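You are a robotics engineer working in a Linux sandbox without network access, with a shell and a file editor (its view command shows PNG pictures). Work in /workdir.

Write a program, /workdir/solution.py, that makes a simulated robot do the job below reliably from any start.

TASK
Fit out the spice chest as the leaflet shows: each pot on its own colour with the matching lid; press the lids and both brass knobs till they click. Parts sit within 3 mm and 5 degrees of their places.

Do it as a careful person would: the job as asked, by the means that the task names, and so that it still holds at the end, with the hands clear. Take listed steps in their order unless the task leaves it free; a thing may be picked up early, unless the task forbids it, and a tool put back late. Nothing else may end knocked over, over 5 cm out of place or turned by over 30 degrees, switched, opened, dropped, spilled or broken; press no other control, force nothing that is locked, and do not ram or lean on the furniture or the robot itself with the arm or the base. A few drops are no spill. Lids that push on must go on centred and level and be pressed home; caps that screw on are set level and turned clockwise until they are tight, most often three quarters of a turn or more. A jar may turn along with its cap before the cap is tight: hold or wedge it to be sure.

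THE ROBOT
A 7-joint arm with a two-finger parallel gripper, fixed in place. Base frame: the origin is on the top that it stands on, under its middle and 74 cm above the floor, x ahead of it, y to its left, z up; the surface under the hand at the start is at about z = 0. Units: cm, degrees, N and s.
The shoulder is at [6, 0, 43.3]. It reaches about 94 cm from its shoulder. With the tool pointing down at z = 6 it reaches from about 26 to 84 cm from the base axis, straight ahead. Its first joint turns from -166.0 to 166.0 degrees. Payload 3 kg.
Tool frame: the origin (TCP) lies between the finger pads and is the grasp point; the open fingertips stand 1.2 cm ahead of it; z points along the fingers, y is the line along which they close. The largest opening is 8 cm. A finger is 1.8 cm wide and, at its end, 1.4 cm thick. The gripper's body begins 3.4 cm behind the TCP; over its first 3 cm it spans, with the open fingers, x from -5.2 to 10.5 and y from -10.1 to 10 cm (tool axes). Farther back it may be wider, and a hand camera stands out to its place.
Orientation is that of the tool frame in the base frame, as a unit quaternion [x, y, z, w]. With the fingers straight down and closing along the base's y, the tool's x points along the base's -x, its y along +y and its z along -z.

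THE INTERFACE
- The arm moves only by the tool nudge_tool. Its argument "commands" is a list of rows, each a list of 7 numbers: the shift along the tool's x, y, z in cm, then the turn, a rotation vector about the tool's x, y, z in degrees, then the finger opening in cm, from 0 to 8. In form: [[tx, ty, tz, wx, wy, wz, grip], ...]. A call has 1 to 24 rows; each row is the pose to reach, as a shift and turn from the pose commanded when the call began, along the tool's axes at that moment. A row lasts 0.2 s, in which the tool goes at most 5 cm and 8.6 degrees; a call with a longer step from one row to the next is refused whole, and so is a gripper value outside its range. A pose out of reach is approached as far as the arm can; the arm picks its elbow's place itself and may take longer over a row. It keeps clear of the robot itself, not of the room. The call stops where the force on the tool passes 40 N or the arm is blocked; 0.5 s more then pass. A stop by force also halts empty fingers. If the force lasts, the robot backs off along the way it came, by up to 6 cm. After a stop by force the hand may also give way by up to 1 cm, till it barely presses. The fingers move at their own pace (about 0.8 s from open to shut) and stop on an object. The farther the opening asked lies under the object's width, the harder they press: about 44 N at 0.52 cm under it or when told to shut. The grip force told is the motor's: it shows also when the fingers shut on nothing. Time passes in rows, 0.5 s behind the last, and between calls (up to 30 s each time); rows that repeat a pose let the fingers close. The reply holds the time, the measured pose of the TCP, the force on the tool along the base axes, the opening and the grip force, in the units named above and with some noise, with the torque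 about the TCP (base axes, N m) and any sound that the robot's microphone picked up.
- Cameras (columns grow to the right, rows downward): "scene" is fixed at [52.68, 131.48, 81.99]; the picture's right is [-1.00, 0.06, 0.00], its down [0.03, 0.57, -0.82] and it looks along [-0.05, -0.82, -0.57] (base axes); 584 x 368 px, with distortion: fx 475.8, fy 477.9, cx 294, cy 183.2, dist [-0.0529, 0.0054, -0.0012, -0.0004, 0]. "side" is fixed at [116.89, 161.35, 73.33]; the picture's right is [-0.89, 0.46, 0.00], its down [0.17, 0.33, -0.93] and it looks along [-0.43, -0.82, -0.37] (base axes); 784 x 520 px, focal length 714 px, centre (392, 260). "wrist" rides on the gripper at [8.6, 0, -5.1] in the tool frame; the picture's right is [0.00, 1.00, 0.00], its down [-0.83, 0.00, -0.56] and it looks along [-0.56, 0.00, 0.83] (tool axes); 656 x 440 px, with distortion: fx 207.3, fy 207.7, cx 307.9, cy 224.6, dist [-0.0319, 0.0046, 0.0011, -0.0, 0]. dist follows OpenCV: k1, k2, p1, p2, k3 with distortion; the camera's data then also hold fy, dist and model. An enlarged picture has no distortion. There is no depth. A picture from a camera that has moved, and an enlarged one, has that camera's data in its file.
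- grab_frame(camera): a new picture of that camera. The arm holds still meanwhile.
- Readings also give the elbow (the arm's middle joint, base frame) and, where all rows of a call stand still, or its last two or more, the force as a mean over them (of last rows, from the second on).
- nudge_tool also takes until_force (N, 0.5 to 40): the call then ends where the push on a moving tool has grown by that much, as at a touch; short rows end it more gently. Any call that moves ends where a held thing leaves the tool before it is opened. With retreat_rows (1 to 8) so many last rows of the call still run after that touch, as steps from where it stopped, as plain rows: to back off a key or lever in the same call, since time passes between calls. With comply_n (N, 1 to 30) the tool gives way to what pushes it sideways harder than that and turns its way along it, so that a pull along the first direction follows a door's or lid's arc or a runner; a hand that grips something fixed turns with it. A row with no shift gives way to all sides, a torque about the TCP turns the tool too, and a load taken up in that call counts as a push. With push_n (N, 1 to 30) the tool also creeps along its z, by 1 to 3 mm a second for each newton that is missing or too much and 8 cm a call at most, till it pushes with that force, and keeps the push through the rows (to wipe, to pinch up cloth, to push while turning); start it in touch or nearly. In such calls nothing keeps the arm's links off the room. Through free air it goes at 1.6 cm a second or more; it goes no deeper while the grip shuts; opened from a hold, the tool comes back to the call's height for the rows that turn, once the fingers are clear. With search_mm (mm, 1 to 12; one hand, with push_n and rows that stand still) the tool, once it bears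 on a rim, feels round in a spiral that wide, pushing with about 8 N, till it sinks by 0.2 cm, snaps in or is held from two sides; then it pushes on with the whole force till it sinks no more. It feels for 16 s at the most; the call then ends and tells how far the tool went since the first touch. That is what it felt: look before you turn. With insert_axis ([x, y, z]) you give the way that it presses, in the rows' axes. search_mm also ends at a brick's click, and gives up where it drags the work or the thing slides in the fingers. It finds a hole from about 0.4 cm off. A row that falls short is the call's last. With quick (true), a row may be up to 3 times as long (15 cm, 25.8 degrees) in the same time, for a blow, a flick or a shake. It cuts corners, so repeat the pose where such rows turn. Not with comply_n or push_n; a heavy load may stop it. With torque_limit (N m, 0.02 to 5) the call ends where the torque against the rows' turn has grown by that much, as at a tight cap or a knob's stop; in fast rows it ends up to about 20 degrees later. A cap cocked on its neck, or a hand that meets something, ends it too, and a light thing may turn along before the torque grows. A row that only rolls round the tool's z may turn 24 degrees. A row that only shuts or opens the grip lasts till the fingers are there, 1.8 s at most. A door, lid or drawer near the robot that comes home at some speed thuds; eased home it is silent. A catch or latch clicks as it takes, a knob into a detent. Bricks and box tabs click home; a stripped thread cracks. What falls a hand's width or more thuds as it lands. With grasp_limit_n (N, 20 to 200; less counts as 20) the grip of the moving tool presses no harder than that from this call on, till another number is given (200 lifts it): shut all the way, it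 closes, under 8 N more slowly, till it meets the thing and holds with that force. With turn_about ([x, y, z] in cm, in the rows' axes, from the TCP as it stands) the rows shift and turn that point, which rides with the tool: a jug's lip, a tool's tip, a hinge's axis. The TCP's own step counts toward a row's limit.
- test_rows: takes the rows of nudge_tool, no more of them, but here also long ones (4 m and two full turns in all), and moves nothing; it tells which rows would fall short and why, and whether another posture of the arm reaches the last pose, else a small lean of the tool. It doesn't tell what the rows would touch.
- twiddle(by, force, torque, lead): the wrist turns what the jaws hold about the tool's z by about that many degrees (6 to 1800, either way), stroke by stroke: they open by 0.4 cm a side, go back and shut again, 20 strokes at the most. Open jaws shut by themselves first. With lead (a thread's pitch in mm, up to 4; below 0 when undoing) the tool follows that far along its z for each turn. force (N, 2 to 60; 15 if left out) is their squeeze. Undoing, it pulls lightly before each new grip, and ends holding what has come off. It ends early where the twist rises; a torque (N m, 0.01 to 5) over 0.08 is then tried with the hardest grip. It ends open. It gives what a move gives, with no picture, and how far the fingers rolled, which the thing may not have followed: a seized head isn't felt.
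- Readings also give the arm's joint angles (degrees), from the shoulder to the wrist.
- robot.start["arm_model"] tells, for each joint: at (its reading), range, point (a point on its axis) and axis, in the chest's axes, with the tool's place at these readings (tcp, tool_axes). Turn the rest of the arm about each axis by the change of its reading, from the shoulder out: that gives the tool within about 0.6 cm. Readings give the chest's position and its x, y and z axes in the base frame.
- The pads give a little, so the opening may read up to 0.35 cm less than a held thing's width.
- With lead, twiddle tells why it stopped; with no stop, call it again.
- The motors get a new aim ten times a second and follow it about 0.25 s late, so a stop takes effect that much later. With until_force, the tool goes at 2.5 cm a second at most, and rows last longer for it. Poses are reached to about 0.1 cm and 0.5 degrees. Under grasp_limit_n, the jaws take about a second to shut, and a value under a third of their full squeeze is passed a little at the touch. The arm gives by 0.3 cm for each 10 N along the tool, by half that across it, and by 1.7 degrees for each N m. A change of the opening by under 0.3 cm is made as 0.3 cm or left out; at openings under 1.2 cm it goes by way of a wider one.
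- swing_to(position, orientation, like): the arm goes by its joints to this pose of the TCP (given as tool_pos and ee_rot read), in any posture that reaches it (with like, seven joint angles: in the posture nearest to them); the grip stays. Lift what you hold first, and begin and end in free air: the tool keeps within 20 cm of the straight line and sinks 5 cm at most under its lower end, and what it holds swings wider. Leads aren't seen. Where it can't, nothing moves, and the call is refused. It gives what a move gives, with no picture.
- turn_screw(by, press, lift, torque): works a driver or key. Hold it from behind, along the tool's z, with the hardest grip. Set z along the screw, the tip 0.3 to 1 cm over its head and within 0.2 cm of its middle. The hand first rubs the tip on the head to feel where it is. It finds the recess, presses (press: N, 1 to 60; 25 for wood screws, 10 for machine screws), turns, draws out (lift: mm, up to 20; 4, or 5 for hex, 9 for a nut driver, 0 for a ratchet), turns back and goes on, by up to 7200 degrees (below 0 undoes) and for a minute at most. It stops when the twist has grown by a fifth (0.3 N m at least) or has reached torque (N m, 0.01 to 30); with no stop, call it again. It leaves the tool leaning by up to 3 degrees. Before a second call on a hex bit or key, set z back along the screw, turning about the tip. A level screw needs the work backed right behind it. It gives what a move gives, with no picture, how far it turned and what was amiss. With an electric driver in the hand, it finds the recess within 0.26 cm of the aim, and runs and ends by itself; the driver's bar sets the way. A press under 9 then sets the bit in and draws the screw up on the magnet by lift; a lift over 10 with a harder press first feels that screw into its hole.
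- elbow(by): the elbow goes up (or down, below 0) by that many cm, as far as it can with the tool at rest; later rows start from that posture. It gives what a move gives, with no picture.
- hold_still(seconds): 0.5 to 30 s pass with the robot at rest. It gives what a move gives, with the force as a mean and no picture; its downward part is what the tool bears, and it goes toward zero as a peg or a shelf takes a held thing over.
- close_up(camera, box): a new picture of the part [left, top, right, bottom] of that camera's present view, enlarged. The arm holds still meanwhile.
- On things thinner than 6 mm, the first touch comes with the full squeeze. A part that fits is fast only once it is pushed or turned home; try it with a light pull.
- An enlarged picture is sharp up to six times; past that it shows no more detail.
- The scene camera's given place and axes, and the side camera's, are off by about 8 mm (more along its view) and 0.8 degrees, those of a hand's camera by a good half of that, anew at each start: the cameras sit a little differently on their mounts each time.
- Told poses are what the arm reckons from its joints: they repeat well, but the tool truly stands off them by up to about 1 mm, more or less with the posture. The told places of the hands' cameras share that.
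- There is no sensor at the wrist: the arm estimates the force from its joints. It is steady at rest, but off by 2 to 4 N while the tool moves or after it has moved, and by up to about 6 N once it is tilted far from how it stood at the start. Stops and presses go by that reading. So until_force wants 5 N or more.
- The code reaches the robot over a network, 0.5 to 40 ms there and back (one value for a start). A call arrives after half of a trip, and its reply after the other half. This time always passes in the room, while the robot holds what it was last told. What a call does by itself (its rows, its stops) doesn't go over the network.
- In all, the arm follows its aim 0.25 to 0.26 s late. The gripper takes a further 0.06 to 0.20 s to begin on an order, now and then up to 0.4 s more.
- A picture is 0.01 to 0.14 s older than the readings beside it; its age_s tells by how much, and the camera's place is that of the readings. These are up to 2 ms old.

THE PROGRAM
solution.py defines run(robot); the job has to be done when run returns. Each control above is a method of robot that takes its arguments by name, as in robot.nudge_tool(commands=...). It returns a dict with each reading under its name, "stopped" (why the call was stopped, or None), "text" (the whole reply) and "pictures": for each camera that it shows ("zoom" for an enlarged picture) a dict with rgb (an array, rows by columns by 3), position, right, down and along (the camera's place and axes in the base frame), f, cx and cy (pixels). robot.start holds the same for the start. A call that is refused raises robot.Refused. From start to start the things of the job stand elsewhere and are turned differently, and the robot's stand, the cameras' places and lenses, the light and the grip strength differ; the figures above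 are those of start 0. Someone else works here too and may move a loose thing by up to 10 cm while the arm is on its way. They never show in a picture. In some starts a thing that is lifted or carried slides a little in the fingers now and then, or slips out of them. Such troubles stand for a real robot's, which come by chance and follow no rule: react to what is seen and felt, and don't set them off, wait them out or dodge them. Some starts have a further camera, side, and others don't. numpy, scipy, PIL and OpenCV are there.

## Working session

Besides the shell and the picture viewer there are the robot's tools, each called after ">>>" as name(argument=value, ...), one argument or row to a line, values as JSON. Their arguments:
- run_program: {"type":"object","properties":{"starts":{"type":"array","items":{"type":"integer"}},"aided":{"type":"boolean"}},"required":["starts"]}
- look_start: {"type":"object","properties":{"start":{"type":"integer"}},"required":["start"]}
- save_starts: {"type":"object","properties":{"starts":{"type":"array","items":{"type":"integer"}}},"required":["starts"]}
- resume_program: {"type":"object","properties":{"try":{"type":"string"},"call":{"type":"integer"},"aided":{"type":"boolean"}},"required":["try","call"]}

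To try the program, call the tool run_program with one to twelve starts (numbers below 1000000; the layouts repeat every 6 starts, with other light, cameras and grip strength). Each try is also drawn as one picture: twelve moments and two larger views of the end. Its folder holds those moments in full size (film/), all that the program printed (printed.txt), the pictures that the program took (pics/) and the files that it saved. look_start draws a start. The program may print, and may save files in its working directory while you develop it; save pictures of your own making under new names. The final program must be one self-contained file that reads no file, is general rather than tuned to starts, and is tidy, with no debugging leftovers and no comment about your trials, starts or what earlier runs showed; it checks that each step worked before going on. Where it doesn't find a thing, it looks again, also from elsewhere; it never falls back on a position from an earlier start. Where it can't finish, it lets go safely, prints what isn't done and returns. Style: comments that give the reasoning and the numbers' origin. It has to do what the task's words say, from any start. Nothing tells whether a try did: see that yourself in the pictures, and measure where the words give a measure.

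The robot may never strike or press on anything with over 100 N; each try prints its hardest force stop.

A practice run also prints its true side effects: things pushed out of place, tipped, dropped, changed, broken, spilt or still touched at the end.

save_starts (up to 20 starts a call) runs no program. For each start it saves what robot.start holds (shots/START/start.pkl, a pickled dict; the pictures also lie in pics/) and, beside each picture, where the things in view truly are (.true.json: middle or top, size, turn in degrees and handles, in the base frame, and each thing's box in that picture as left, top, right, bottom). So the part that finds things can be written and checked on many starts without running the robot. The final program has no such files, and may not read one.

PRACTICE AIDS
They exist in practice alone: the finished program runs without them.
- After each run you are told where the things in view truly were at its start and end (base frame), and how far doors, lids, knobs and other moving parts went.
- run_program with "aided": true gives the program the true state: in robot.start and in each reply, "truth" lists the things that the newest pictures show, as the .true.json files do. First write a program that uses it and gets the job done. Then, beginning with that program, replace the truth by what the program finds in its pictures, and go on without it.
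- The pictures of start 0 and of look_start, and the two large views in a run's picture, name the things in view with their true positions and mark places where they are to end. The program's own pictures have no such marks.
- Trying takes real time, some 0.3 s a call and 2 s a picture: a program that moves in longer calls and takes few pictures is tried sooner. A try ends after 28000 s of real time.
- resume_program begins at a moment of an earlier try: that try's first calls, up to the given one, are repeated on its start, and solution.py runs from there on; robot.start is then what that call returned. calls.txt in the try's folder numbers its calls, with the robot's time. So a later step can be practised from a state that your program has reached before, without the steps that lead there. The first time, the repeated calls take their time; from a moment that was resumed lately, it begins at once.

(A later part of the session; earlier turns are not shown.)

>>> run_program(
  starts=[22,23,24,25,26,27],
)

```text
start 22: the program ran to its end; ended at 992 s after 675 calls; force stops 0; side effects: none; picture: runs/023_start22/film.png
truly, at the start (base frame, cm): teak chest base middle [48.8, 20.3, 3.0], turned -135.0 degrees; long divider middle [42.1, -13.3, 2.1], turned -145.0 degrees; short divider middle [37.5, -6.7, 2.1], turned -145.0 degrees; short divider middle [39.8, -10.0, 2.1], turned -145.0 degrees; brown spice pot middle [77.8, 45.0, 2.5], turned -119.0 degrees; red spice pot middle [73.4, 36.2, 2.5], turned -104.0 degrees; yellow spice pot middle [53.2, 41.7, 2.5], turned -144.0 degrees; green spice pot middle [59.4, 37.9, 2.5], turned -135.0 degrees; black spice pot middle [67.0, 41.4, 2.5], turned -138.0 degrees; chest cover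 middle [63.3, 10.5, 3.9], turned -139.0 degrees; white spice pot middle [64.1, 50.7, 2.5], turned -134.0 degrees; red pot lid middle [18.6, 14.1, 1.1], turned -167.0 degrees; brown pot lid middle [35.6, 26.7, 1.1], turned -168.0 degrees; white pot lid middle [32.6, 0.2, 1.1], turned -131.0 degrees; green pot lid middle [24.9, 3.1, 1.1], turned -113.0 degrees; black pot lid middle [39.3, 4.2, 1.1], turned -132.0 degrees
truly, at the end (base frame, cm): teak chest base middle [48.7, 20.3, 3.0], turned -135.0 degrees; long divider middle [48.7, 20.3, 3.6], turned -136.0 degrees; short divider middle [51.1, 22.6, 3.6], turned -45.0 degrees; short divider middle [46.4, 18.1, 3.6], turned -46.0 degrees; brown spice pot middle [46.5, 13.6, 4.5], turned 61.0 degrees; red spice pot middle [55.8, 22.6, 4.5], turned -134.0 degrees; yellow spice pot middle [51.1, 18.0, 4.5], turned 156.0 degrees; green spice pot middle [46.5, 22.6, 4.5], turned -120.0 degrees; black spice pot middle [41.8, 18.1, 4.5], turned -79.0 degrees; chest cover middle [48.7, 20.3, 8.1], turned -135.0 degrees; white spice pot middle [51.1, 27.3, 4.5], turned -137.0 degrees; red pot lid middle [55.8, 22.6, 7.5], turned -166.0 degrees; brown pot lid middle [46.5, 13.6, 7.5], turned -79.0 degrees; white pot lid middle [51.1, 27.3, 7.5], turned -86.0 degrees; green pot lid middle [46.5, 22.6, 7.5], turned -83.0 degrees; black pot lid middle [41.8, 18.1, 7.5], turned -131.0 degrees
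The spice chest is fitted out.

start 23: the program ran to its end; ended at 1008 s after 707 calls; force stops 1, the hardest at 40 N; side effects: none; picture: runs/023_start23/film.png
truly, at the start (base frame, cm): teak chest base middle [50.2, -18.6, 3.0], turned 172.0 degrees; long divider middle [21.8, -40.3, 2.1], turned -176.0 degrees; short divider middle [21.2, -32.4, 2.1], turned -176.0 degrees; short divider middle [21.5, -36.3, 2.1], turned -176.0 degrees; brown spice pot middle [82.3, -26.1, 2.5], turned 176.0 degrees; red spice pot middle [76.1, -35.4, 2.5], turned -160.0 degrees; yellow spice pot middle [69.5, -8.9, 2.5], turned -171.0 degrees; green spice pot middle [72.5, -24.1, 2.5], turned 179.0 degrees; black spice pot middle [78.5, -11.7, 2.5], turned -160.0 degrees; chest cover middle [54.4, -38.8, 3.9], turned 171.0 degrees; white spice pot middle [86.9, -5.5, 2.5], turned -176.0 degrees; red pot lid middle [23.1, -7.7, 1.1], turned -169.0 degrees; brown pot lid middle [38.4, -3.2, 1.1], turned -143.0 degrees; white pot lid middle [22.6, -25.3, 1.1], turned -164.0 degrees; green pot lid middle [22.9, -15.9, 1.1], turned 164.0 degrees; black pot lid middle [29.8, -22.9, 1.1], turned 180.0 degrees
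truly, at the end (base frame, cm): teak chest base middle [50.2, -18.6, 3.0], turned 172.0 degrees; long divider middle [50.2, -18.6, 3.6], turned 172.0 degrees; short divider middle [47.0, -18.2, 3.6], turned -98.0 degrees; short divider middle [53.4, -19.1, 3.6], turned -98.0 degrees; brown spice pot middle [43.4, -20.9, 4.5], turned 19.0 degrees; red spice pot middle [56.3, -22.6, 4.5], turned 177.0 degrees; yellow spice pot middle [49.8, -21.8, 4.5], turned 152.0 degrees; green spice pot middle [50.7, -15.4, 4.5], turned -158.0 degrees; black spice pot middle [44.3, -14.4, 4.5], turned -108.0 degrees; chest cover middle [50.1, -18.5, 8.1], turned 172.0 degrees; white spice pot middle [57.2, -16.1, 4.5], turned 71.0 degrees; red pot lid middle [56.3, -22.6, 7.5], turned -177.0 degrees; brown pot lid middle [43.4, -20.9, 7.5], turned -151.0 degrees; white pot lid middle [57.2, -16.1, 7.5], turned -112.0 degrees; green pot lid middle [50.7, -15.4, 7.5], turned -159.0 degrees; black pot lid middle [44.3, -14.4, 7.5], turned 172.0 degrees
The spice chest is fitted out.

start 24: the program ran to its end; ended at 938 s after 682 calls; force stops 0; side effects: none; picture: runs/023_start24/film.png
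truly, at the start (base frame, cm): teak chest base middle [50.6, 21.3, 3.0], turned -138.0 degrees; long divider middle [49.4, -14.1, 2.1], turned -144.0 degrees; short divider middle [44.7, -7.6, 2.1], turned -144.0 degrees; short divider middle [47.0, -10.8, 2.1], turned -144.0 degrees; brown spice pot middle [83.3, 31.0, 2.5], turned -164.0 degrees; red spice pot middle [76.9, 23.7, 2.5], turned -171.0 degrees; yellow spice pot middle [59.3, 40.9, 2.5], turned -132.0 degrees; green spice pot middle [68.7, 30.7, 2.5], turned -132.0 degrees; black spice pot middle [67.2, 43.1, 2.5], turned -133.0 degrees; chest cover middle [63.6, 7.5, 3.9], turned -134.0 degrees; white spice pot middle [57.6, 54.1, 2.5], turned -165.0 degrees; red pot lid middle [21.1, 0.2, 1.1], turned -111.0 degrees; brown pot lid middle [29.5, 23.9, 1.1], turned -163.0 degrees; white pot lid middle [30.0, -2.4, 1.1], turned -136.0 degrees; green pot lid middle [26.7, 6.8, 1.1], turned -140.0 degrees; black pot lid middle [37.3, 5.7, 1.1], turned -169.0 degrees
truly, at the end (base frame, cm): teak chest base middle [50.6, 21.3, 3.0], turned -138.0 degrees; long divider middle [50.6, 21.3, 3.6], turned -138.0 degrees; short divider middle [53.0, 23.5, 3.6], turned -48.0 degrees; short divider middle [48.2, 19.1, 3.6], turned -48.0 degrees; brown spice pot middle [48.0, 14.6, 4.5], turned 28.0 degrees; red spice pot middle [57.7, 23.3, 4.5], turned 170.0 degrees; yellow spice pot middle [53.0, 19.0, 4.5], turned -179.0 degrees; green spice pot middle [48.4, 23.8, 4.5], turned -105.0 degrees; black spice pot middle [43.7, 19.4, 4.5], turned -91.0 degrees; chest cover middle [50.6, 21.3, 8.1], turned -138.0 degrees; white spice pot middle [53.3, 28.1, 4.5], turned -168.0 degrees; red pot lid middle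 [57.7, 23.3, 7.5], turned -84.0 degrees; brown pot lid middle [48.0, 14.6, 7.5], turned -167.0 degrees; white pot lid middle [53.3, 28.1, 7.5], turned -94.0 degrees; green pot lid middle [48.4, 23.8, 7.5], turned -113.0 degrees; black pot lid middle [43.7, 19.4, 7.5], turned -158.0 degrees
yellow pot: things aren't as they were last seen
The spice chest is fitted out.

start 25: the program ran to its end; ended at 585 s after 395 calls; force stops 0; side effects: none; picture: runs/023_start25/film.png
truly, at the start (base frame, cm): teak chest base middle [40.4, -20.5, 3.0], turned -179.0 degrees; long divider middle [21.1, -41.3, 2.1], turned -178.0 degrees; short divider middle [20.7, -33.3, 2.1], turned -178.0 degrees; short divider middle [20.9, -37.3, 2.1], turned -178.0 degrees; brown spice pot middle [78.9, -31.6, 2.5], turned -164.0 degrees; red spice pot middle [69.9, -31.3, 2.5], turned -166.0 degrees; yellow spice pot middle [56.0, -3.0, 2.5], turned -161.0 degrees; green spice pot middle [60.8, -16.1, 2.5], turned 178.0 degrees; black spice pot middle [68.7, -9.9, 2.5], turned -179.0 degrees; chest cover middle [50.7, -38.2, 3.9], turned 180.0 degrees; white spice pot middle [79.6, -15.2, 2.5], turned 153.0 degrees; red pot lid middle [17.1, -6.3, 1.1], turned -171.0 degrees; brown pot lid middle [28.5, -5.9, 1.1], turned 174.0 degrees; white pot lid middle [10.6, -27.4, 1.1], turned -167.0 degrees; green pot lid middle [17.7, -14.6, 1.1], turned -143.0 degrees; black pot lid middle [20.8, -23.9, 1.1], turned -174.0 degrees
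truly, at the end (base frame, cm): teak chest base middle [40.4, -20.5, 3.0], turned -179.0 degrees; long divider middle [40.5, -20.5, 3.6], turned -179.0 degrees; short divider middle [37.2, -20.6, 3.6], turned 91.0 degrees; short divider middle [20.7, -29.1, 0.3], turned 171.0 degrees; brown spice pot middle [78.9, -31.6, 2.5], turned -164.0 degrees; red spice pot middle [69.9, -31.3, 2.5], turned -166.0 degrees; yellow spice pot middle [56.0, -3.0, 2.5], turned -161.0 degrees; green spice pot middle [60.8, -16.1, 2.5], turned 178.0 degrees; black spice pot middle [68.7, -9.9, 2.5], turned -179.0 degrees; chest cover middle [50.7, -38.2, 3.9], turned 180.0 degrees; white spice pot middle [79.6, -15.2, 2.5], turned 153.0 degrees; red pot lid middle [17.1, -6.3, 1.1], turned -171.0 degrees; brown pot lid middle [28.5, -5.9, 1.1], turned 174.0 degrees; white pot lid middle [10.6, -27.4, 1.1], turned -167.0 degrees; green pot lid middle [17.7, -14.6, 1.1], turned -143.0 degrees; black pot lid middle [20.8, -23.9, 1.1], turned -174.0 degrees
second short divider: it has slid in the fingers
second short divider: the arm was stopped on its way
second short divider: it slipped out of the fingers
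Not done: second short divider, brown pot, yellow pot, red pot, black pot, green pot, white pot, brown lid, yellow lid, red lid, black lid, green lid, white lid, cover, first knob, second knob

start 26: the program ran to its end; ended at 1014 s after 708 calls; force stops 0; side effects: none; picture: runs/023_start26/film.png
truly, at the start (base frame, cm): teak chest base middle [49.7, 20.6, 3.0], turned -141.0 degrees; long divider middle [42.4, -12.4, 2.1], turned -148.0 degrees; short divider middle [38.2, -5.6, 2.1], turned -148.0 degrees; short divider middle [40.3, -9.0, 2.1], turned -148.0 degrees; brown spice pot middle [79.6, 41.7, 2.5], turned -165.0 degrees; red spice pot middle [76.7, 25.5, 2.5], turned -120.0 degrees; yellow spice pot middle [60.1, 39.8, 2.5], turned -133.0 degrees; green spice pot middle [64.1, 33.2, 2.5], turned -148.0 degrees; black spice pot middle [53.0, 47.9, 2.5], turned -105.0 degrees; chest cover middle [64.9, 7.9, 3.9], turned -137.0 degrees; white spice pot middle [61.2, 54.8, 2.5], turned -130.0 degrees; red pot lid middle [19.4, 0.3, 1.1], turned -148.0 degrees; brown pot lid middle [31.9, 26.0, 1.1], turned -164.0 degrees; white pot lid middle [33.4, -0.2, 1.1], turned -124.0 degrees; green pot lid middle [20.1, 11.2, 1.1], turned -170.0 degrees; black pot lid middle [36.9, 6.3, 1.1], turned -131.0 degrees
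truly, at the end (base frame, cm): teak chest base middle [49.7, 20.6, 3.0], turned -141.0 degrees; long divider middle [49.7, 20.6, 3.6], turned -141.0 degrees; short divider middle [52.2, 22.7, 3.6], turned -51.0 degrees; short divider middle [47.2, 18.6, 3.6], turned -51.0 degrees; brown spice pot middle [46.6, 14.1, 4.5], turned 9.0 degrees; red spice pot middle [56.8, 22.2, 4.5], turned -141.0 degrees; yellow spice pot middle [51.7, 18.2, 4.5], turned 176.0 degrees; green spice pot middle [47.6, 23.2, 4.5], turned -139.0 degrees; black spice pot middle [42.5, 19.2, 4.5], turned -66.0 degrees; chest cover middle [49.6, 20.6, 8.1], turned -141.0 degrees; white spice pot middle [52.7, 27.3, 4.5], turned -136.0 degrees; red pot lid middle [56.8, 22.2, 7.5], turned -124.0 degrees; brown pot lid middle [46.6, 14.1, 7.5], turned -80.0 degrees; white pot lid middle [52.7, 27.3, 7.5], turned -85.0 degrees; green pot lid middle [47.6, 23.2, 7.5], turned -161.0 degrees; black pot lid middle [42.5, 19.2, 7.5], turned -123.0 degrees
long divider: it has slid in the fingers
first short divider: it has slid in the fingers
The spice chest is fitted out.

start 27: the program ran to its end; ended at 375 s after 329 calls; force stops 0; side effects: none; picture: runs/023_start27/film.png
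truly, at the start (base frame, cm): teak chest base middle [48.1, 20.8, 3.0], turned -139.0 degrees; long divider middle [41.9, -13.7, 2.1], turned -136.0 degrees; short divider middle [36.3, -7.9, 2.1], turned -136.0 degrees; short divider middle [39.1, -10.8, 2.1], turned -136.0 degrees; brown spice pot middle [82.6, 31.8, 2.5], turned -140.0 degrees; red spice pot middle [70.9, 38.0, 2.5], turned -140.0 degrees; yellow spice pot middle [47.2, 38.0, 2.5], turned -134.0 degrees; green spice pot middle [61.4, 37.5, 2.5], turned -125.0 degrees; black spice pot middle [56.8, 49.2, 2.5], turned -113.0 degrees; chest cover middle [65.3, 7.7, 3.9], turned -133.0 degrees; white spice pot middle [72.2, 54.4, 2.5], turned -159.0 degrees; red pot lid middle [20.4, -1.9, 1.1], turned -111.0 degrees; brown pot lid middle [30.8, 11.2, 1.1], turned -125.0 degrees; white pot lid middle [33.6, 0.0, 1.1], turned -136.0 degrees; green pot lid middle [27.2, 21.6, 1.1], turned -156.0 degrees; black pot lid middle [38.7, 4.4, 1.1], turned -135.0 degrees
truly, at the end (base frame, cm): teak chest base middle [48.1, 20.8, 3.0], turned -139.0 degrees; long divider middle [48.1, 20.8, 3.6], turned -138.0 degrees; short divider middle [50.6, 23.0, 3.6], turned -49.0 degrees; short divider middle [45.7, 18.7, 3.6], turned -49.0 degrees; brown spice pot middle [45.4, 14.1, 4.5], turned 51.0 degrees; red spice pot middle [55.2, 22.7, 4.5], turned -173.0 degrees; yellow spice pot middle [50.4, 18.4, 4.5], turned 178.0 degrees; green spice pot middle [61.4, 37.5, 2.5], turned -125.0 degrees; black spice pot middle [66.5, 53.0, 2.4], turned -77.0 degrees; chest cover middle [65.3, 7.7, 3.9], turned -133.0 degrees; white spice pot middle [72.2, 54.4, 2.5], turned -159.0 degrees; red pot lid middle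 [20.4, -1.9, 1.1], turned -111.0 degrees; brown pot lid middle [30.8, 11.2, 1.1], turned -125.0 degrees; white pot lid middle [33.6, 0.0, 1.1], turned -136.0 degrees; green pot lid middle [27.2, 21.6, 1.1], turned -156.0 degrees; black pot lid middle [38.7, 4.4, 1.1], turned -135.0 degrees
black pot: it slipped out of the fingers
black pot: it found no way there; nothing moved
Not done: black pot, green pot, white pot, brown lid, yellow lid, red lid, black lid, green lid, white lid, cover, first knob, second knob
```

```bash
cd /workdir && grep -n "TROUBLE" runs/023_start25/log.txt | cut -c1-150 | head -5; n=$(grep -n "PLAN second short" runs/023_start25/log.txt | head -1 | cut -d: -f1); tail -n +$n runs/023_start25/log.txt | ./sh 190 | head -60
```

```text
168:TROUBLE second short divider it has slid in the fingers (43.68 -17.19 15.17 y91.1 l-0.1) 0.43
205:TROUBLE second short divider the arm was stopped on its way (28.35 -33.40 12.43 y30.6 l0.3) 0.0
233:TROUBLE second short divider it slipped out of the fingers (14.65 -28.39 3.16 y-8.5 l-15.6) 0.0
261:TROUBLE second short divider it slipped out of the fingers (14.68 -28.35 3.22 y-8.7 l-15.5) 0.0
289:TROUBLE second short divider it slipped out of the fingers (14.70 -28.45 3.17 y-8.5 l-15.3) 0.0
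PLAN second short divider (20.92 -37.27 0.50 y2.47 t0.0) 1.0 (43.77 -20.35 2.02 y91.30 t0.0) (43.70 -17.24 5.02 y91.3 l0.0) (24.03 -37.14 3.50 y2.5 l-0.0)
 #142 nudge 1 (37.33 -23.65 11.79 y-88.9 l0.0) F [0.0 -1.4 -1.5] op 2.02 0.0 
 way 0
 #143 swing 0 (24.03 -37.14 10.49 y2.4 l-0.1) F [-0.1 -0.2 -0.1] op 2.02 0.1 [-65 24 0 150 -1 5 -66] 
 fit v87 locate SHORT (20.98 -37.20 0.50 y2.54 t0.0) s0.95 v1.00 d [ 0.07 0.07 0. 0. -0. 0.07]
 #146 test every row is in reach
 #147 nudge 15 u12 (24.13 -37.08 3.53 y2.4 l-0.1) F [-0.3 -0.6 2.3] op 2.02 0.0 
 fit v88 locate SHORT (20.95 -37.19 0.54 y2.51 t0.3) s0.94 v1.00 d [-0.03 0.01 0.04 0.25 0.04 -0.02]
 #149 nudge 1 (24.13 -37.08 3.55 y2.4 l-0.1) F [-0.3 -0.8 2.5] op 0.43 40.1 
 near 0.17 far -0.04 score 0.95 v89
HOLD [ 0.08 -0.01 0.04 -0. 0. -0. ] (20.95 -37.23 0.51 y2.41 t0.1)
 #152 nudge 5 (24.11 -37.06 10.53 y2.4 l-0.1) F [-1.1 -1.4 0.1] op 0.43 40.1 
 near -0.33 far 0.13 score 0.93 v91
HOLD [ 0.04 -0.01 -0.1 -0. 0. 0.07] (20.97 -37.20 7.62 y2.33 t0.1)
 way 0
 #155 swing 0 (43.68 -17.19 15.17 y91.1 l-0.1) F [-1.7 -1.6 -0.7] op 0.43 40.0 [ -24 15 0 152 1 12 -117] 
 near -0.70 far 0.17 score 0.95 v93
HOLD [ 0.08 -0.11 -0.13 0. 0. 0.29] (43.85 -20.37 12.30 y90.84 t0.3)
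TROUBLE second short divider it has slid in the fingers (43.68 -17.19 15.17 y91.1 l-0.1) 0.43
 #158 nudge 8 (43.61 -17.15 22.08 y91.5 l-0.2) F [-1.1 -0.4 0.0] op 0.43 39.8 
 way 0
 #159 swing 0 (7.83 -38.57 9.94 y-28.6 l-0.1) F [-1.7 -1.1 -0.1] op 0.43 40.4 [-88 24 0 154 -1 2 -58] 
 #160 nudge 24 u9 (7.92 -38.55 5.24 y-28.5 l-0.1) F [-1.0 -1.1 1.1] op 0.43 39.7 
 #161 nudge 9 u9 (7.94 -38.65 3.61 y-28.6 l0.6) F [0.9 -0.9 4.4] op 0.43 40.5 
 #162 nudge 11 u9 (7.94 -38.64 3.08 y-28.6 l0.4) F [-0.7 -0.5 0.4] op 0.43 39.9 row 11: touchpo 
 #163 nudge 1 (7.86 -38.56 3.09 y-28.6 l0.4) F [-1.4 -1.2 1.0] op 2.02 0.0 
 #164 nudge 3 (7.87 -38.53 10.04 y-28.6 l-0.1) F [-0.8 -0.8 -1.1] op 2.02 0.1 
 same v95 free (5.00 -36.99 0.30 y-28.59 t2.4) 0.97 rest (5.11 -37.06 0.00 y-28.55 t0.0) 0.96
 turned v95 free (5.11 -37.06 3.39 y-28.6 l1.5) 0.96 rest (4.37 -36.65 6.60 y-28.54 t90.0) 0.57
 #166 nudge 7 (7.78 -38.45 31.08 y-28.6 l-0.1) F [-1.7 -1.6 0.2] op 2.02 0.1 
 #167 swing 0 (40.50 -20.40 30.97 y-30.8 l28.9) F [-2.5 -1.8 -0.5] op 2.02 0.1 [-37 2 6 133 0 74 0] 
 fit v96 inspect BASE (40.51 -20.44 0.02 y1.25 t0.0) s0.85 v0.94 d [-0.02 -0.02 -0. 0. 0. -0.05]
 fit v96 inspect BASE (40.51 -20.44 0.02 y1.25 t0.0) s0.85 v0.94 d [-0.02 -0.02 -0. 0. 0. 1.25]
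 fit v96 inspect BASE (47.02 -20.31 0.02 y0.95 t0.0) s0.57 v0.83 d [-0.1 0.11 -0. -0. 0. 0.95]
 fit v96 inspect BASE (43.82 -23.62 0.02 y90.98 t0.0) s0.54 v0.89 d [ 0.1 -0. -0. 0. 0. -1.52]
 fit v97 locate BASE (40.50 -20.44 0.02 y1.22 t0.0) s0.92 v0.94 d [-0.01 0. 0. 0. 0. -0.03]
PLAN second short divider (5.11 -37.06 0.00 y-28.55 t0.0) 0.7 (43.75 -20.37 2.02 y91.22 t0.0) (43.68 -17.26 5.02 y91.2 l0.0) (7.84 -38.54 3.00 y-28.5 l-0.0)
 #170 nudge 1 (40.49 -20.44 30.98 y-30.8 l28.9) F [-2.5 -1.8 -0.4] op 2.02 0.2 
 way 0
 #171 swing 0 (7.80 -38.55 9.98 y-28.7 l-0.0) F [-1.2 -0.8 1.5] op 2.02 0.0 [-88 24 0 154 -1 2 -58] 
 same v99 free (4.98 -37.01 0.25 y-28.57 t2.3) 0.96 rest (5.08 -37.07 0.00 y-28.55 t0.0) 0.95
 turned v99 free (5.10 -37.08 3.44 y-28.5 l2.3) 0.95 rest (4.25 -36.61 6.60 y-28.60 t90.0) 0.57
 #174 test every row is in reach
 #175 nudge 16 u12 (7.84 -38.56 2.97 y-28.7 l-0.0) F [-1.8 -0.1 1.0] op 2.02 0.1 
 same v100 free (5.08 -37.08 0.03 y-28.60 t0.3) 0.95 rest (5.09 -37.09 -0.00 y-28.59 t0.0) 0.94
 turned v100 free (5.09 -37.09 3.22 y-28.6 l0.3) 0.94 rest (2.11 -35.47 6.60 y-28.60 t90.0) 0.86
 #177 nudge 1 (7.84 -38.55 2.99 y-28.7 l-0.0) F [-2.0 0.1 1.3] op 0.43 39.6 
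 near -0.02 far 0.00 score 0.92 v101
HOLD [ 0.01 -0. -0. 0. 0. -0.07] (5.10 -37.06 -0.01 y-28.64 t0.1)
 #180 nudge 5 (7.81 -38.50 10.01 y-28.7 l-0.0) F [-0.2 0.3 -0.3] op 0.43 40.1 
 near -0.00 far 0.04 score 0.90 v103
HOLD [ 0.03 0.03 -0.05 0. 0. -0.01] (5.07 -36.97 7.06 y-28.70 t0.1)
 way 0
 #183 swing 0 (28.35 -33.40 12.43 y30.6 l0.3) F [-1.4 -0.1 -0.6] op 0.0 29.4 [-56 20 -1 153 0 7 -86] the held thing left the tool; the commanded 
 #184 hold_ 0 {'seconds': 1.5} (28.17 -33.52 12.48 y30.1 l0.2) F [-1.8 -0.4 -1.6] op 0.0 29.4 
TROUBLE second short divider the arm was stopped on its way (28.35 -33.40 12.43 y30.6 l0.3) 0.0
 #185 nudge 8 (28.10 -33.44 19.41 y30.1 l0.3) F [-2.0 -1.9 -0.5] op 0.0 28.6 
 #186 nudge 4 (28.07 -33.45 31.05 y30.1 l0.3) F [-0.3 0.2 -0.3] op 0.0 29.4 
 #187 swing 0 (40.48 -20.40 30.99 y-30.5 l29.0) F [-0.5 -0.5 1.1] op 0.0 29.3 [-38 2 8 133 0 74 0] 
 fit v105 inspect BASE (40.50 -20.45 0.02 y1.21 t0.0) s0.84 v0.93 d [ 0. -0.01 -0. 0. 0. -0.01]
```

```bash
cd /workdir && n=$(grep -n "TROUBLE black" runs/023_start27/log.txt | head -1 | cut -d: -f1); tail -n +$((n-6)) runs/023_start27/log.txt | ./sh 190 | head -40; grep -n "passed its" runs/023_start23/log.txt | ./sh 220
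```

```text
 fit v143 locate POT (56.83 49.11 -0.02 y0.01 t0.1) s0.88 v1.00 d [ 0.01 0.02 -0.02 -0.13 0.05 -0.01]
 #263 nudge 1 (56.84 49.09 4.82 y89.8 l-0.1) F [3.5 -0.4 2.4] op 4.71 35.9 
 firm 0.89 0.93 loose 0.87 0.93 v144 
HOLD [-0.02 0.01 0.03 -0.04 0.22 -0. ] (56.82 49.10 -0.01 y-0.16 t0.2)
 #265 nudge 5 (56.82 49.05 11.72 y89.8 l-0.2) F [3.0 -2.4 2.3] op 0.76 0.1 row 5: the held thing left the tool; the com 
 #266 hold_ 0 {'seconds': 1.5} (56.83 49.08 11.77 y89.8 l-0.2) F [2.9 -2.4 1.5] op 0.0 26.6 
TROUBLE black pot it slipped out of the fingers (56.82 49.05 11.72 y89.8 l-0.2) 0.0
 #267 nudge 7 (56.81 49.01 18.70 y89.8 l-0.2) F [3.2 -0.8 0.5] op 0.0 26.1 
 #268 nudge 5 (56.80 49.03 31.03 y89.8 l-0.2) F [2.8 -1.5 1.7] op 0.0 26.1 
 #269 swing 0 (48.03 20.71 31.02 y26.1 l25.5) F [3.0 -0.8 -0.6] op 0.0 25.6 [ 28 10 -2 122 0 74 0] 
 fit v145 inspect BASE (48.09 20.73 -0.02 y41.43 t0.0) s0.66 v0.94 d [ 0.03 -0.03 -0. -0. 0. -0.02]
 fit v145 inspect BASE (48.09 20.73 -0.02 y41.44 t0.0) s0.66 v0.94 d [ 0.03 -0.03 -0. -0. 0. -1.06]
 fit v145 inspect BASE (43.28 16.47 -0.02 y41.66 t0.0) s0.41 v1.00 d [ 0.18 0.14 0. -0. 0. -0.84]
 fit v145 inspect BASE (47.83 16.16 -0.02 y131.56 t0.0) s0.40 v1.00 d [ 0.31 0.01 0. 0. -0. -0.94]
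 fit v146 locate BASE (48.09 20.75 -0.02 y41.39 t0.0) s0.85 v0.72 d [ 0.01 0.01 0. 0. -0. -0.05]
 fit v147 locate POT (45.37 14.03 1.98 y41.39 t0.0) s0.81 v1.00 d [-0.04 -0.04 0. 0. -0. -0. ]
 fit v148 locate POT (50.27 18.34 1.98 y41.40 t0.0) s0.83 v1.00 d [-0.03 0.01 0. 0. 0. -0. ]
 fit v149 locate POT (55.14 22.59 1.98 y41.40 t0.0) s0.86 v0.94 d [-0.02 0.04 0. 0. 0. 0. ]
 #275 swing 0 (56.81 49.12 30.99 y43.9 l13.1) F [3.1 -3.4 1.1] op 0.0 25.8 [44 45 1 67 -1 81 1] 
 same v152 free (63.21 51.34 2.51 y12.6 l-89.9) 0.40 rest (63.26 51.36 2.40 y12.6 l-90.0) 0.40
 turned v152 free (68.21 52.40 2.73 y-167.6 l-90.0) 0.43 rest (68.34 52.49 2.40 y-167.4 l-90.0) 0.40
FALLEN (63.26 51.36 2.40 y12.6 l-90.0) s0.40 v0.94
 same v157 free (49.71 28.71 7.29 y43.35 t88.0) 0.42 rest (49.88 26.32 2.40 y43.9 l-90.0) 0.32
 turned v157 free (53.35 32.16 7.57 y-136.9 l-86.6) 0.39 rest (53.55 29.65 2.40 y-137.9 l-90.0) 0.37
FALLEN (49.71 28.71 7.29 y43.35 t88.0) s0.37 v0.75
 same v160 free (64.22 51.56 2.43 y12.54 t89.8) 0.73 rest (64.24 51.57 2.40 y12.55 t90.0) 0.73
 turned v160 free (69.08 52.58 2.78 y-167.42 t88.5) 0.64 rest (69.34 52.70 2.40 y-167.5 l-90.0) 0.62
FALLEN (64.24 51.57 2.40 y12.55 t90.0) s0.73 v0.89
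 #287 swing 0 (66.92 40.26 30.96 y33.4 l12.2) F [0.6 -0.6 -0.4] op 0.0 26.3 [34 51 -2 57 2 84 0] 
 same v162 free (64.15 51.47 2.43 y12.3 l-90.0) 0.69 rest (64.16 51.48 2.40 y12.3 l-90.0) 0.69
 turned v162 free (69.11 52.47 2.61 y-166.85 t87.8) 0.67 rest (69.25 52.59 2.40 y-167.66 t90.0) 0.67
FALLEN (64.16 51.48 2.40 y12.3 l-90.0) s0.69 v0.94
PLAN black pot (64.16 51.48 2.40 y12.3 l-90.0) 18.1 (40.05 36.22 0.93 y-120.00 t25.0) (39.70 35.92 4.26 y87.6 l65.0) (67.32 52.02 3.42 y-167.7 l-0.0)
 #291 nudge 1 (66.91 40.33 31.02 y33.4 l12.2) F [0.0 -2.8 -0.8] op 6.14 0.1 
 way 0
 #292 swing 0 (67.99 48.58 9.51 y-167.7 l0.1) F [3.5 -2.2 2.4] op 6.14 0.0 [ 30 69 6 62 33 43 -184] 
 same v165 free (64.24 51.62 2.43 y12.5 l-89.9) 0.88 rest (64.22 51.62 2.40 y12.6 l-90.0) 0.87
 turned v165 free (69.23 52.79 2.31 y-167.09 t89.2) 0.64 rest (69.32 52.76 2.40 y-167.50 t90.0) 0.65
 #295 test every row is in reach
 #296 nudge 16 u12 (67.37 52.12 3.41 y-167.3 l0.1) F [2.2 -2.9 0.3] op 6.14 0.0 
430: #349 nudge 11 u9 (50.57 -15.46 6.80 y37.2 l-0.0) F [1.2 1.3 -0.6] op 4.64 34.7 row 10: the force on the tool passed its lim 
```

```bash
cd /workdir && sed -n 213,236p runs/023_start25/log.txt | ./sh 190; echo; n=$(grep -n "#296 " runs/023_start27/log.txt | head -1 | cut -d: -f1); tail -n +$((n+1)) runs/023_start27/log.txt | ./sh 190 | head -18; tail -12 runs/023_start27/log.txt | ./sh 150; echo; sed -n 420,444p runs/023_start23/log.txt | ./sh 150
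```

```text
 fit v106 locate BASE (40.51 -20.45 0.02 y1.20 t0.0) s0.91 v0.92 d [ 0.01 0. 0. -0. -0. -0.01]
 #190 swing 0 (25.75 -34.90 30.99 y-60.6 l28.7) F [-1.4 -1.5 -0.4] op 0.0 29.1 [-52 2 -8 133 0 74 0] 
 same v109 free (20.98 -27.53 0.20 y174.11 t88.4) 0.94 rest (20.98 -27.53 0.25 y-179.25 t90.0) 0.94
 turned v109 free (20.52 -30.69 0.26 y149.6 l-0.7) 0.91 rest (20.51 -30.69 0.25 y177.1 l0.0) 0.90
FALLEN (20.98 -27.53 0.25 y-179.25 t90.0) s0.90 v0.97
 #194 swing 0 (19.36 -35.57 31.00 y-69.6 l29.9) F [-0.3 -0.5 0.7] op 0.0 29.2 [-56 -1 -13 136 0 74 0] 
 same v111 free (20.98 -27.53 0.24 y18.8 l0.1) 0.95 rest (20.97 -27.53 0.25 y73.8 l0.0) 0.95
 turned v111 free (20.51 -30.70 0.25 y68.18 t89.8) 0.92 rest (20.50 -30.70 0.25 y60.74 t90.0) 0.91
FALLEN (20.97 -27.53 0.25 y73.8 l0.0) s0.86 v0.97
PLAN second short divider (20.97 -27.53 0.25 y73.8 l0.0) 53.3 (43.92 -2.99 6.60 y120.00 t90.0) (47.34 -3.03 12.69 y0.0 l72.0) (14.69 -28.35 3.19 y-8.6 l-15.5)
 #198 nudge 1 (19.37 -35.57 31.00 y-69.6 l29.9) F [-0.2 -0.6 0.8] op 4.43 0.0 
 way 0
 #199 swing 0 (12.06 -31.33 9.01 y-8.5 l-15.6) F [-1.1 -1.6 -0.3] op 4.43 0.0 [ -87 26 1 147 39 39 -110] 
 same v114 free (21.05 -27.55 0.19 y-152.91 t89.9) 0.95 rest (20.97 -27.56 0.25 y119.25 t90.0) 0.92
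 turned v114 free (20.55 -30.72 0.23 y179.5 l0.0) 0.92 rest (20.50 -30.73 0.25 y105.9 l-0.0) 0.90
 #202 test every row is in reach
 #203 nudge 15 u12 (14.67 -28.39 3.15 y-8.5 l-15.6) F [-1.0 -1.3 -0.1] op 4.43 0.1 
 same v115 free (21.01 -27.57 0.23 y-172.21 t90.0) 0.94 rest (20.97 -27.57 0.25 y124.33 t90.0) 0.93
 turned v115 free (20.52 -30.74 0.25 y176.9 l0.0) 0.89 rest (20.51 -30.74 0.25 y-65.54 t90.0) 0.88
 #205 nudge 1 (14.65 -28.39 3.16 y-8.5 l-15.6) F [-0.9 -1.2 0.1] op 0.0 30.7 
TROUBLE second short divider it slipped out of the fingers (14.65 -28.39 3.16 y-8.5 l-15.6) 0.0
 #206 nudge 8 (14.69 -28.34 10.25 y-8.7 l-15.3) F [-0.7 -1.3 -0.3] op 0.0 31.5 
 #207 nudge 7 (14.71 -28.30 31.03 y-8.6 l-15.4) F [-2.2 0.2 0.6] op 0.0 30.7 
 #208 swing 0 (40.52 -20.46 31.03 y-30.7 l28.9) F [-1.8 -0.2 0.1] op 0.0 31.4 [-40 2 10 133 0 74 1] 

 same v166 free (64.27 51.68 2.43 y12.5 l-89.9) 0.88 rest (64.21 51.66 2.40 y12.6 l-90.0) 0.82
 turned v166 free (69.37 52.81 2.42 y-167.46 t89.9) 0.69 rest (69.29 52.79 2.40 y-167.6 l-90.0) 0.67
 #298 nudge 1 (67.38 52.12 3.42 y-167.3 l0.1) F [2.2 -2.8 0.3] op 4.62 35.9 
 #299 nudge 5 (67.39 52.17 10.43 y-167.3 l0.1) F [2.0 -2.6 -1.2] op 4.62 36.0 
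 way 13
 #300 swing 0 (67.28 52.19 12.94 y-167.3 l0.1) F [2.9 -0.9 0.1] op 4.62 36.0 [ 36 68 0 58 38 47 -181] 
 #301 REFUSED swing_to it found no way there; nothing moved
TROUBLE black pot it found no way there; nothing moved (67.28 52.19 12.94 y-167.3 l0.1) 4.62
 #302 nudge 7 (67.34 52.09 19.96 y-167.3 l0.1) F [2.8 -2.4 -0.8] op 4.62 35.9 
 way 0
 #303 REFUSED swing_to it found no way there; nothing moved
TROUBLE black pot it found no way there; nothing moved (67.34 52.09 19.96 y-167.3 l0.1) 4.62
 #304 nudge 7 (67.39 52.15 27.05 y-167.3 l0.1) F [2.3 -3.6 -1.1] op 4.62 36.4 
 way 0
 #305 REFUSED swing_to it found no way there; nothing moved
TROUBLE black pot it found no way there; nothing moved (67.39 52.15 27.05 y-167.3 l0.1) 4.62
 #306 nudge 1 (67.38 52.17 27.01 y-167.3 l0.1) F [2.4 -3.8 -0.9] op 4.62 35.8 
 way 0
 way 0
 #321 REFUSED swing_to it found no way there; nothing moved
TROUBLE black pot it found no way there; nothing moved (67.38 52.16 27.01 y-167.3 l0.1) 4.62
 #322 nudge 24 u9 (67.39 52.16 22.20 y-167.3 l0.1) F [2.7 -2.6 2.1] op 4.62 35.6 
 #323 nudge 24 u9 (67.39 52.16 17.41 y-167.3 l0.1) F [2.2 -3.3 -0.3] op 4.62 35.7 
 #324 nudge 24 u9 (67.41 52.14 12.63 y-167.3 l0.1) F [0.2 -1.3 0.5] op 4.62 36.1 
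 #325 nudge 24 u9 (67.35 52.20 7.79 y-167.3 l0.1) F [2.1 -1.9 -0.5] op 4.62 35.8 
 #326 nudge 24 u9 (67.31 52.17 3.44 y-167.3 l0.1) F [0.7 -1.7 1.0] op 4.62 36.0 row 24: touchpo 
 #327 nudge 1 (67.31 52.17 3.43 y-167.3 l0.1) F [1.1 -1.6 0.7] op 6.12 0.1 
 #328 nudge 3 (68.18 48.74 9.50 y-167.3 l0.1) F [1.7 -2.9 2.1] op 6.12 0.0 
 #329 nudge 5 (68.16 48.76 22.01 y-167.3 l0.1) F [-1.3 -2.0 0.5] op 6.12 0.1 
real 522 cpu 96 views 167

 #343 nudge 5 (50.56 -15.43 10.77 y37.2 l-0.1) F [0.8 -0.1 -1.1] op 4.64 34.9 
 #344 nudge 7 (50.55 -15.42 10.28 y37.2 l-0.0) F [1.1 0.0 -0.3] op 4.64 35.2 
 firm 0.94 0.86 loose 0.94 0.86 v177 
HOLD [ 0.03 0.01 -0.03 -0.02 -0.04 0. ] (50.53 -15.43 5.51 y22.20 t0.0)
MISS 0.025 [ 0.02 -0.01 -3.53 -0.03 0.04 0.15]
 #346 nudge 11 u9 (50.57 -15.43 9.50 y37.2 l-0.0) F [1.2 0.5 -1.3] op 4.64 35.3 
 firm 0.94 0.86 loose 0.94 0.86 v178 
HOLD [ 0.04 -0.01 -0.05 -0.01 -0.04 -0. ] (50.55 -15.45 4.75 y22.20 t0.0)
LEDGE 2.8 -0.03
 #348 nudge 12 u9 (50.57 -15.42 7.29 y37.2 l-0.0) F [0.5 0.6 -0.4] op 4.64 34.4 
 #349 nudge 11 u9 (50.57 -15.46 6.80 y37.2 l-0.0) F [1.2 1.3 -0.6] op 4.64 34.7 row 10: the force on the tool passed its lim 
 firm 0.95 0.64 loose 0.95 0.64 v179 
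HOLD [ 0.03 0.01 -0.02 -0.01 -0.03 0. ] (50.54 -15.47 2.02 y22.20 t0.0)
LEDGE -0.2 0.25
 #351 nudge 1 (50.56 -15.46 6.79 y37.2 l-0.0) F [1.1 1.5 -0.1] op 6.05 0.2 
 #352 nudge 3 (50.54 -15.45 13.84 y37.2 l-0.1) F [1.2 0.5 0.4] op 6.05 0.0 
 fit v180 locate POT (50.58 -15.45 1.98 y172.04 t0.0) s0.88 v0.95 d [-0.04 0.02 0. -0. 0. -0. ]
SEATED green pot [-0.04 0.02 0. -0. 0. -0. ]
PLAN white pot (86.94 -5.51 0.00 y-0.01 t0.0) 2.5 (56.98 -16.33 1.98 y-112.96 t0.0) (57.02 -16.30 6.92 y37.0 l10.0) (86.89 -5.48 4.94 y150.0 l10.0)
 #354 nudge 1 (50.57 -15.46 13.81 y37.2 l-0.0) F [1.3 0.3 0.6] op 6.05 0.1 
 way 0
 #355 swing 0 (85.90 -4.83 11.86 y149.9 l10.1) F [-0.3 0.6 0.3] op 6.05 0.1 [ -3 68 1 58 -8 45 -148] 
 fit v182 locate POT (86.92 -5.49 0.00 y-0.01 t0.0) s0.80 v1.00 d [-0.02 0.02 0. -0. -0. 0. ]
 #358 test every row is in reach
 #359 nudge 15 u12 (86.87 -5.42 5.03 y149.9 l10.1) F [-0.7 0.6 2.0] op 6.05 0.2 
```

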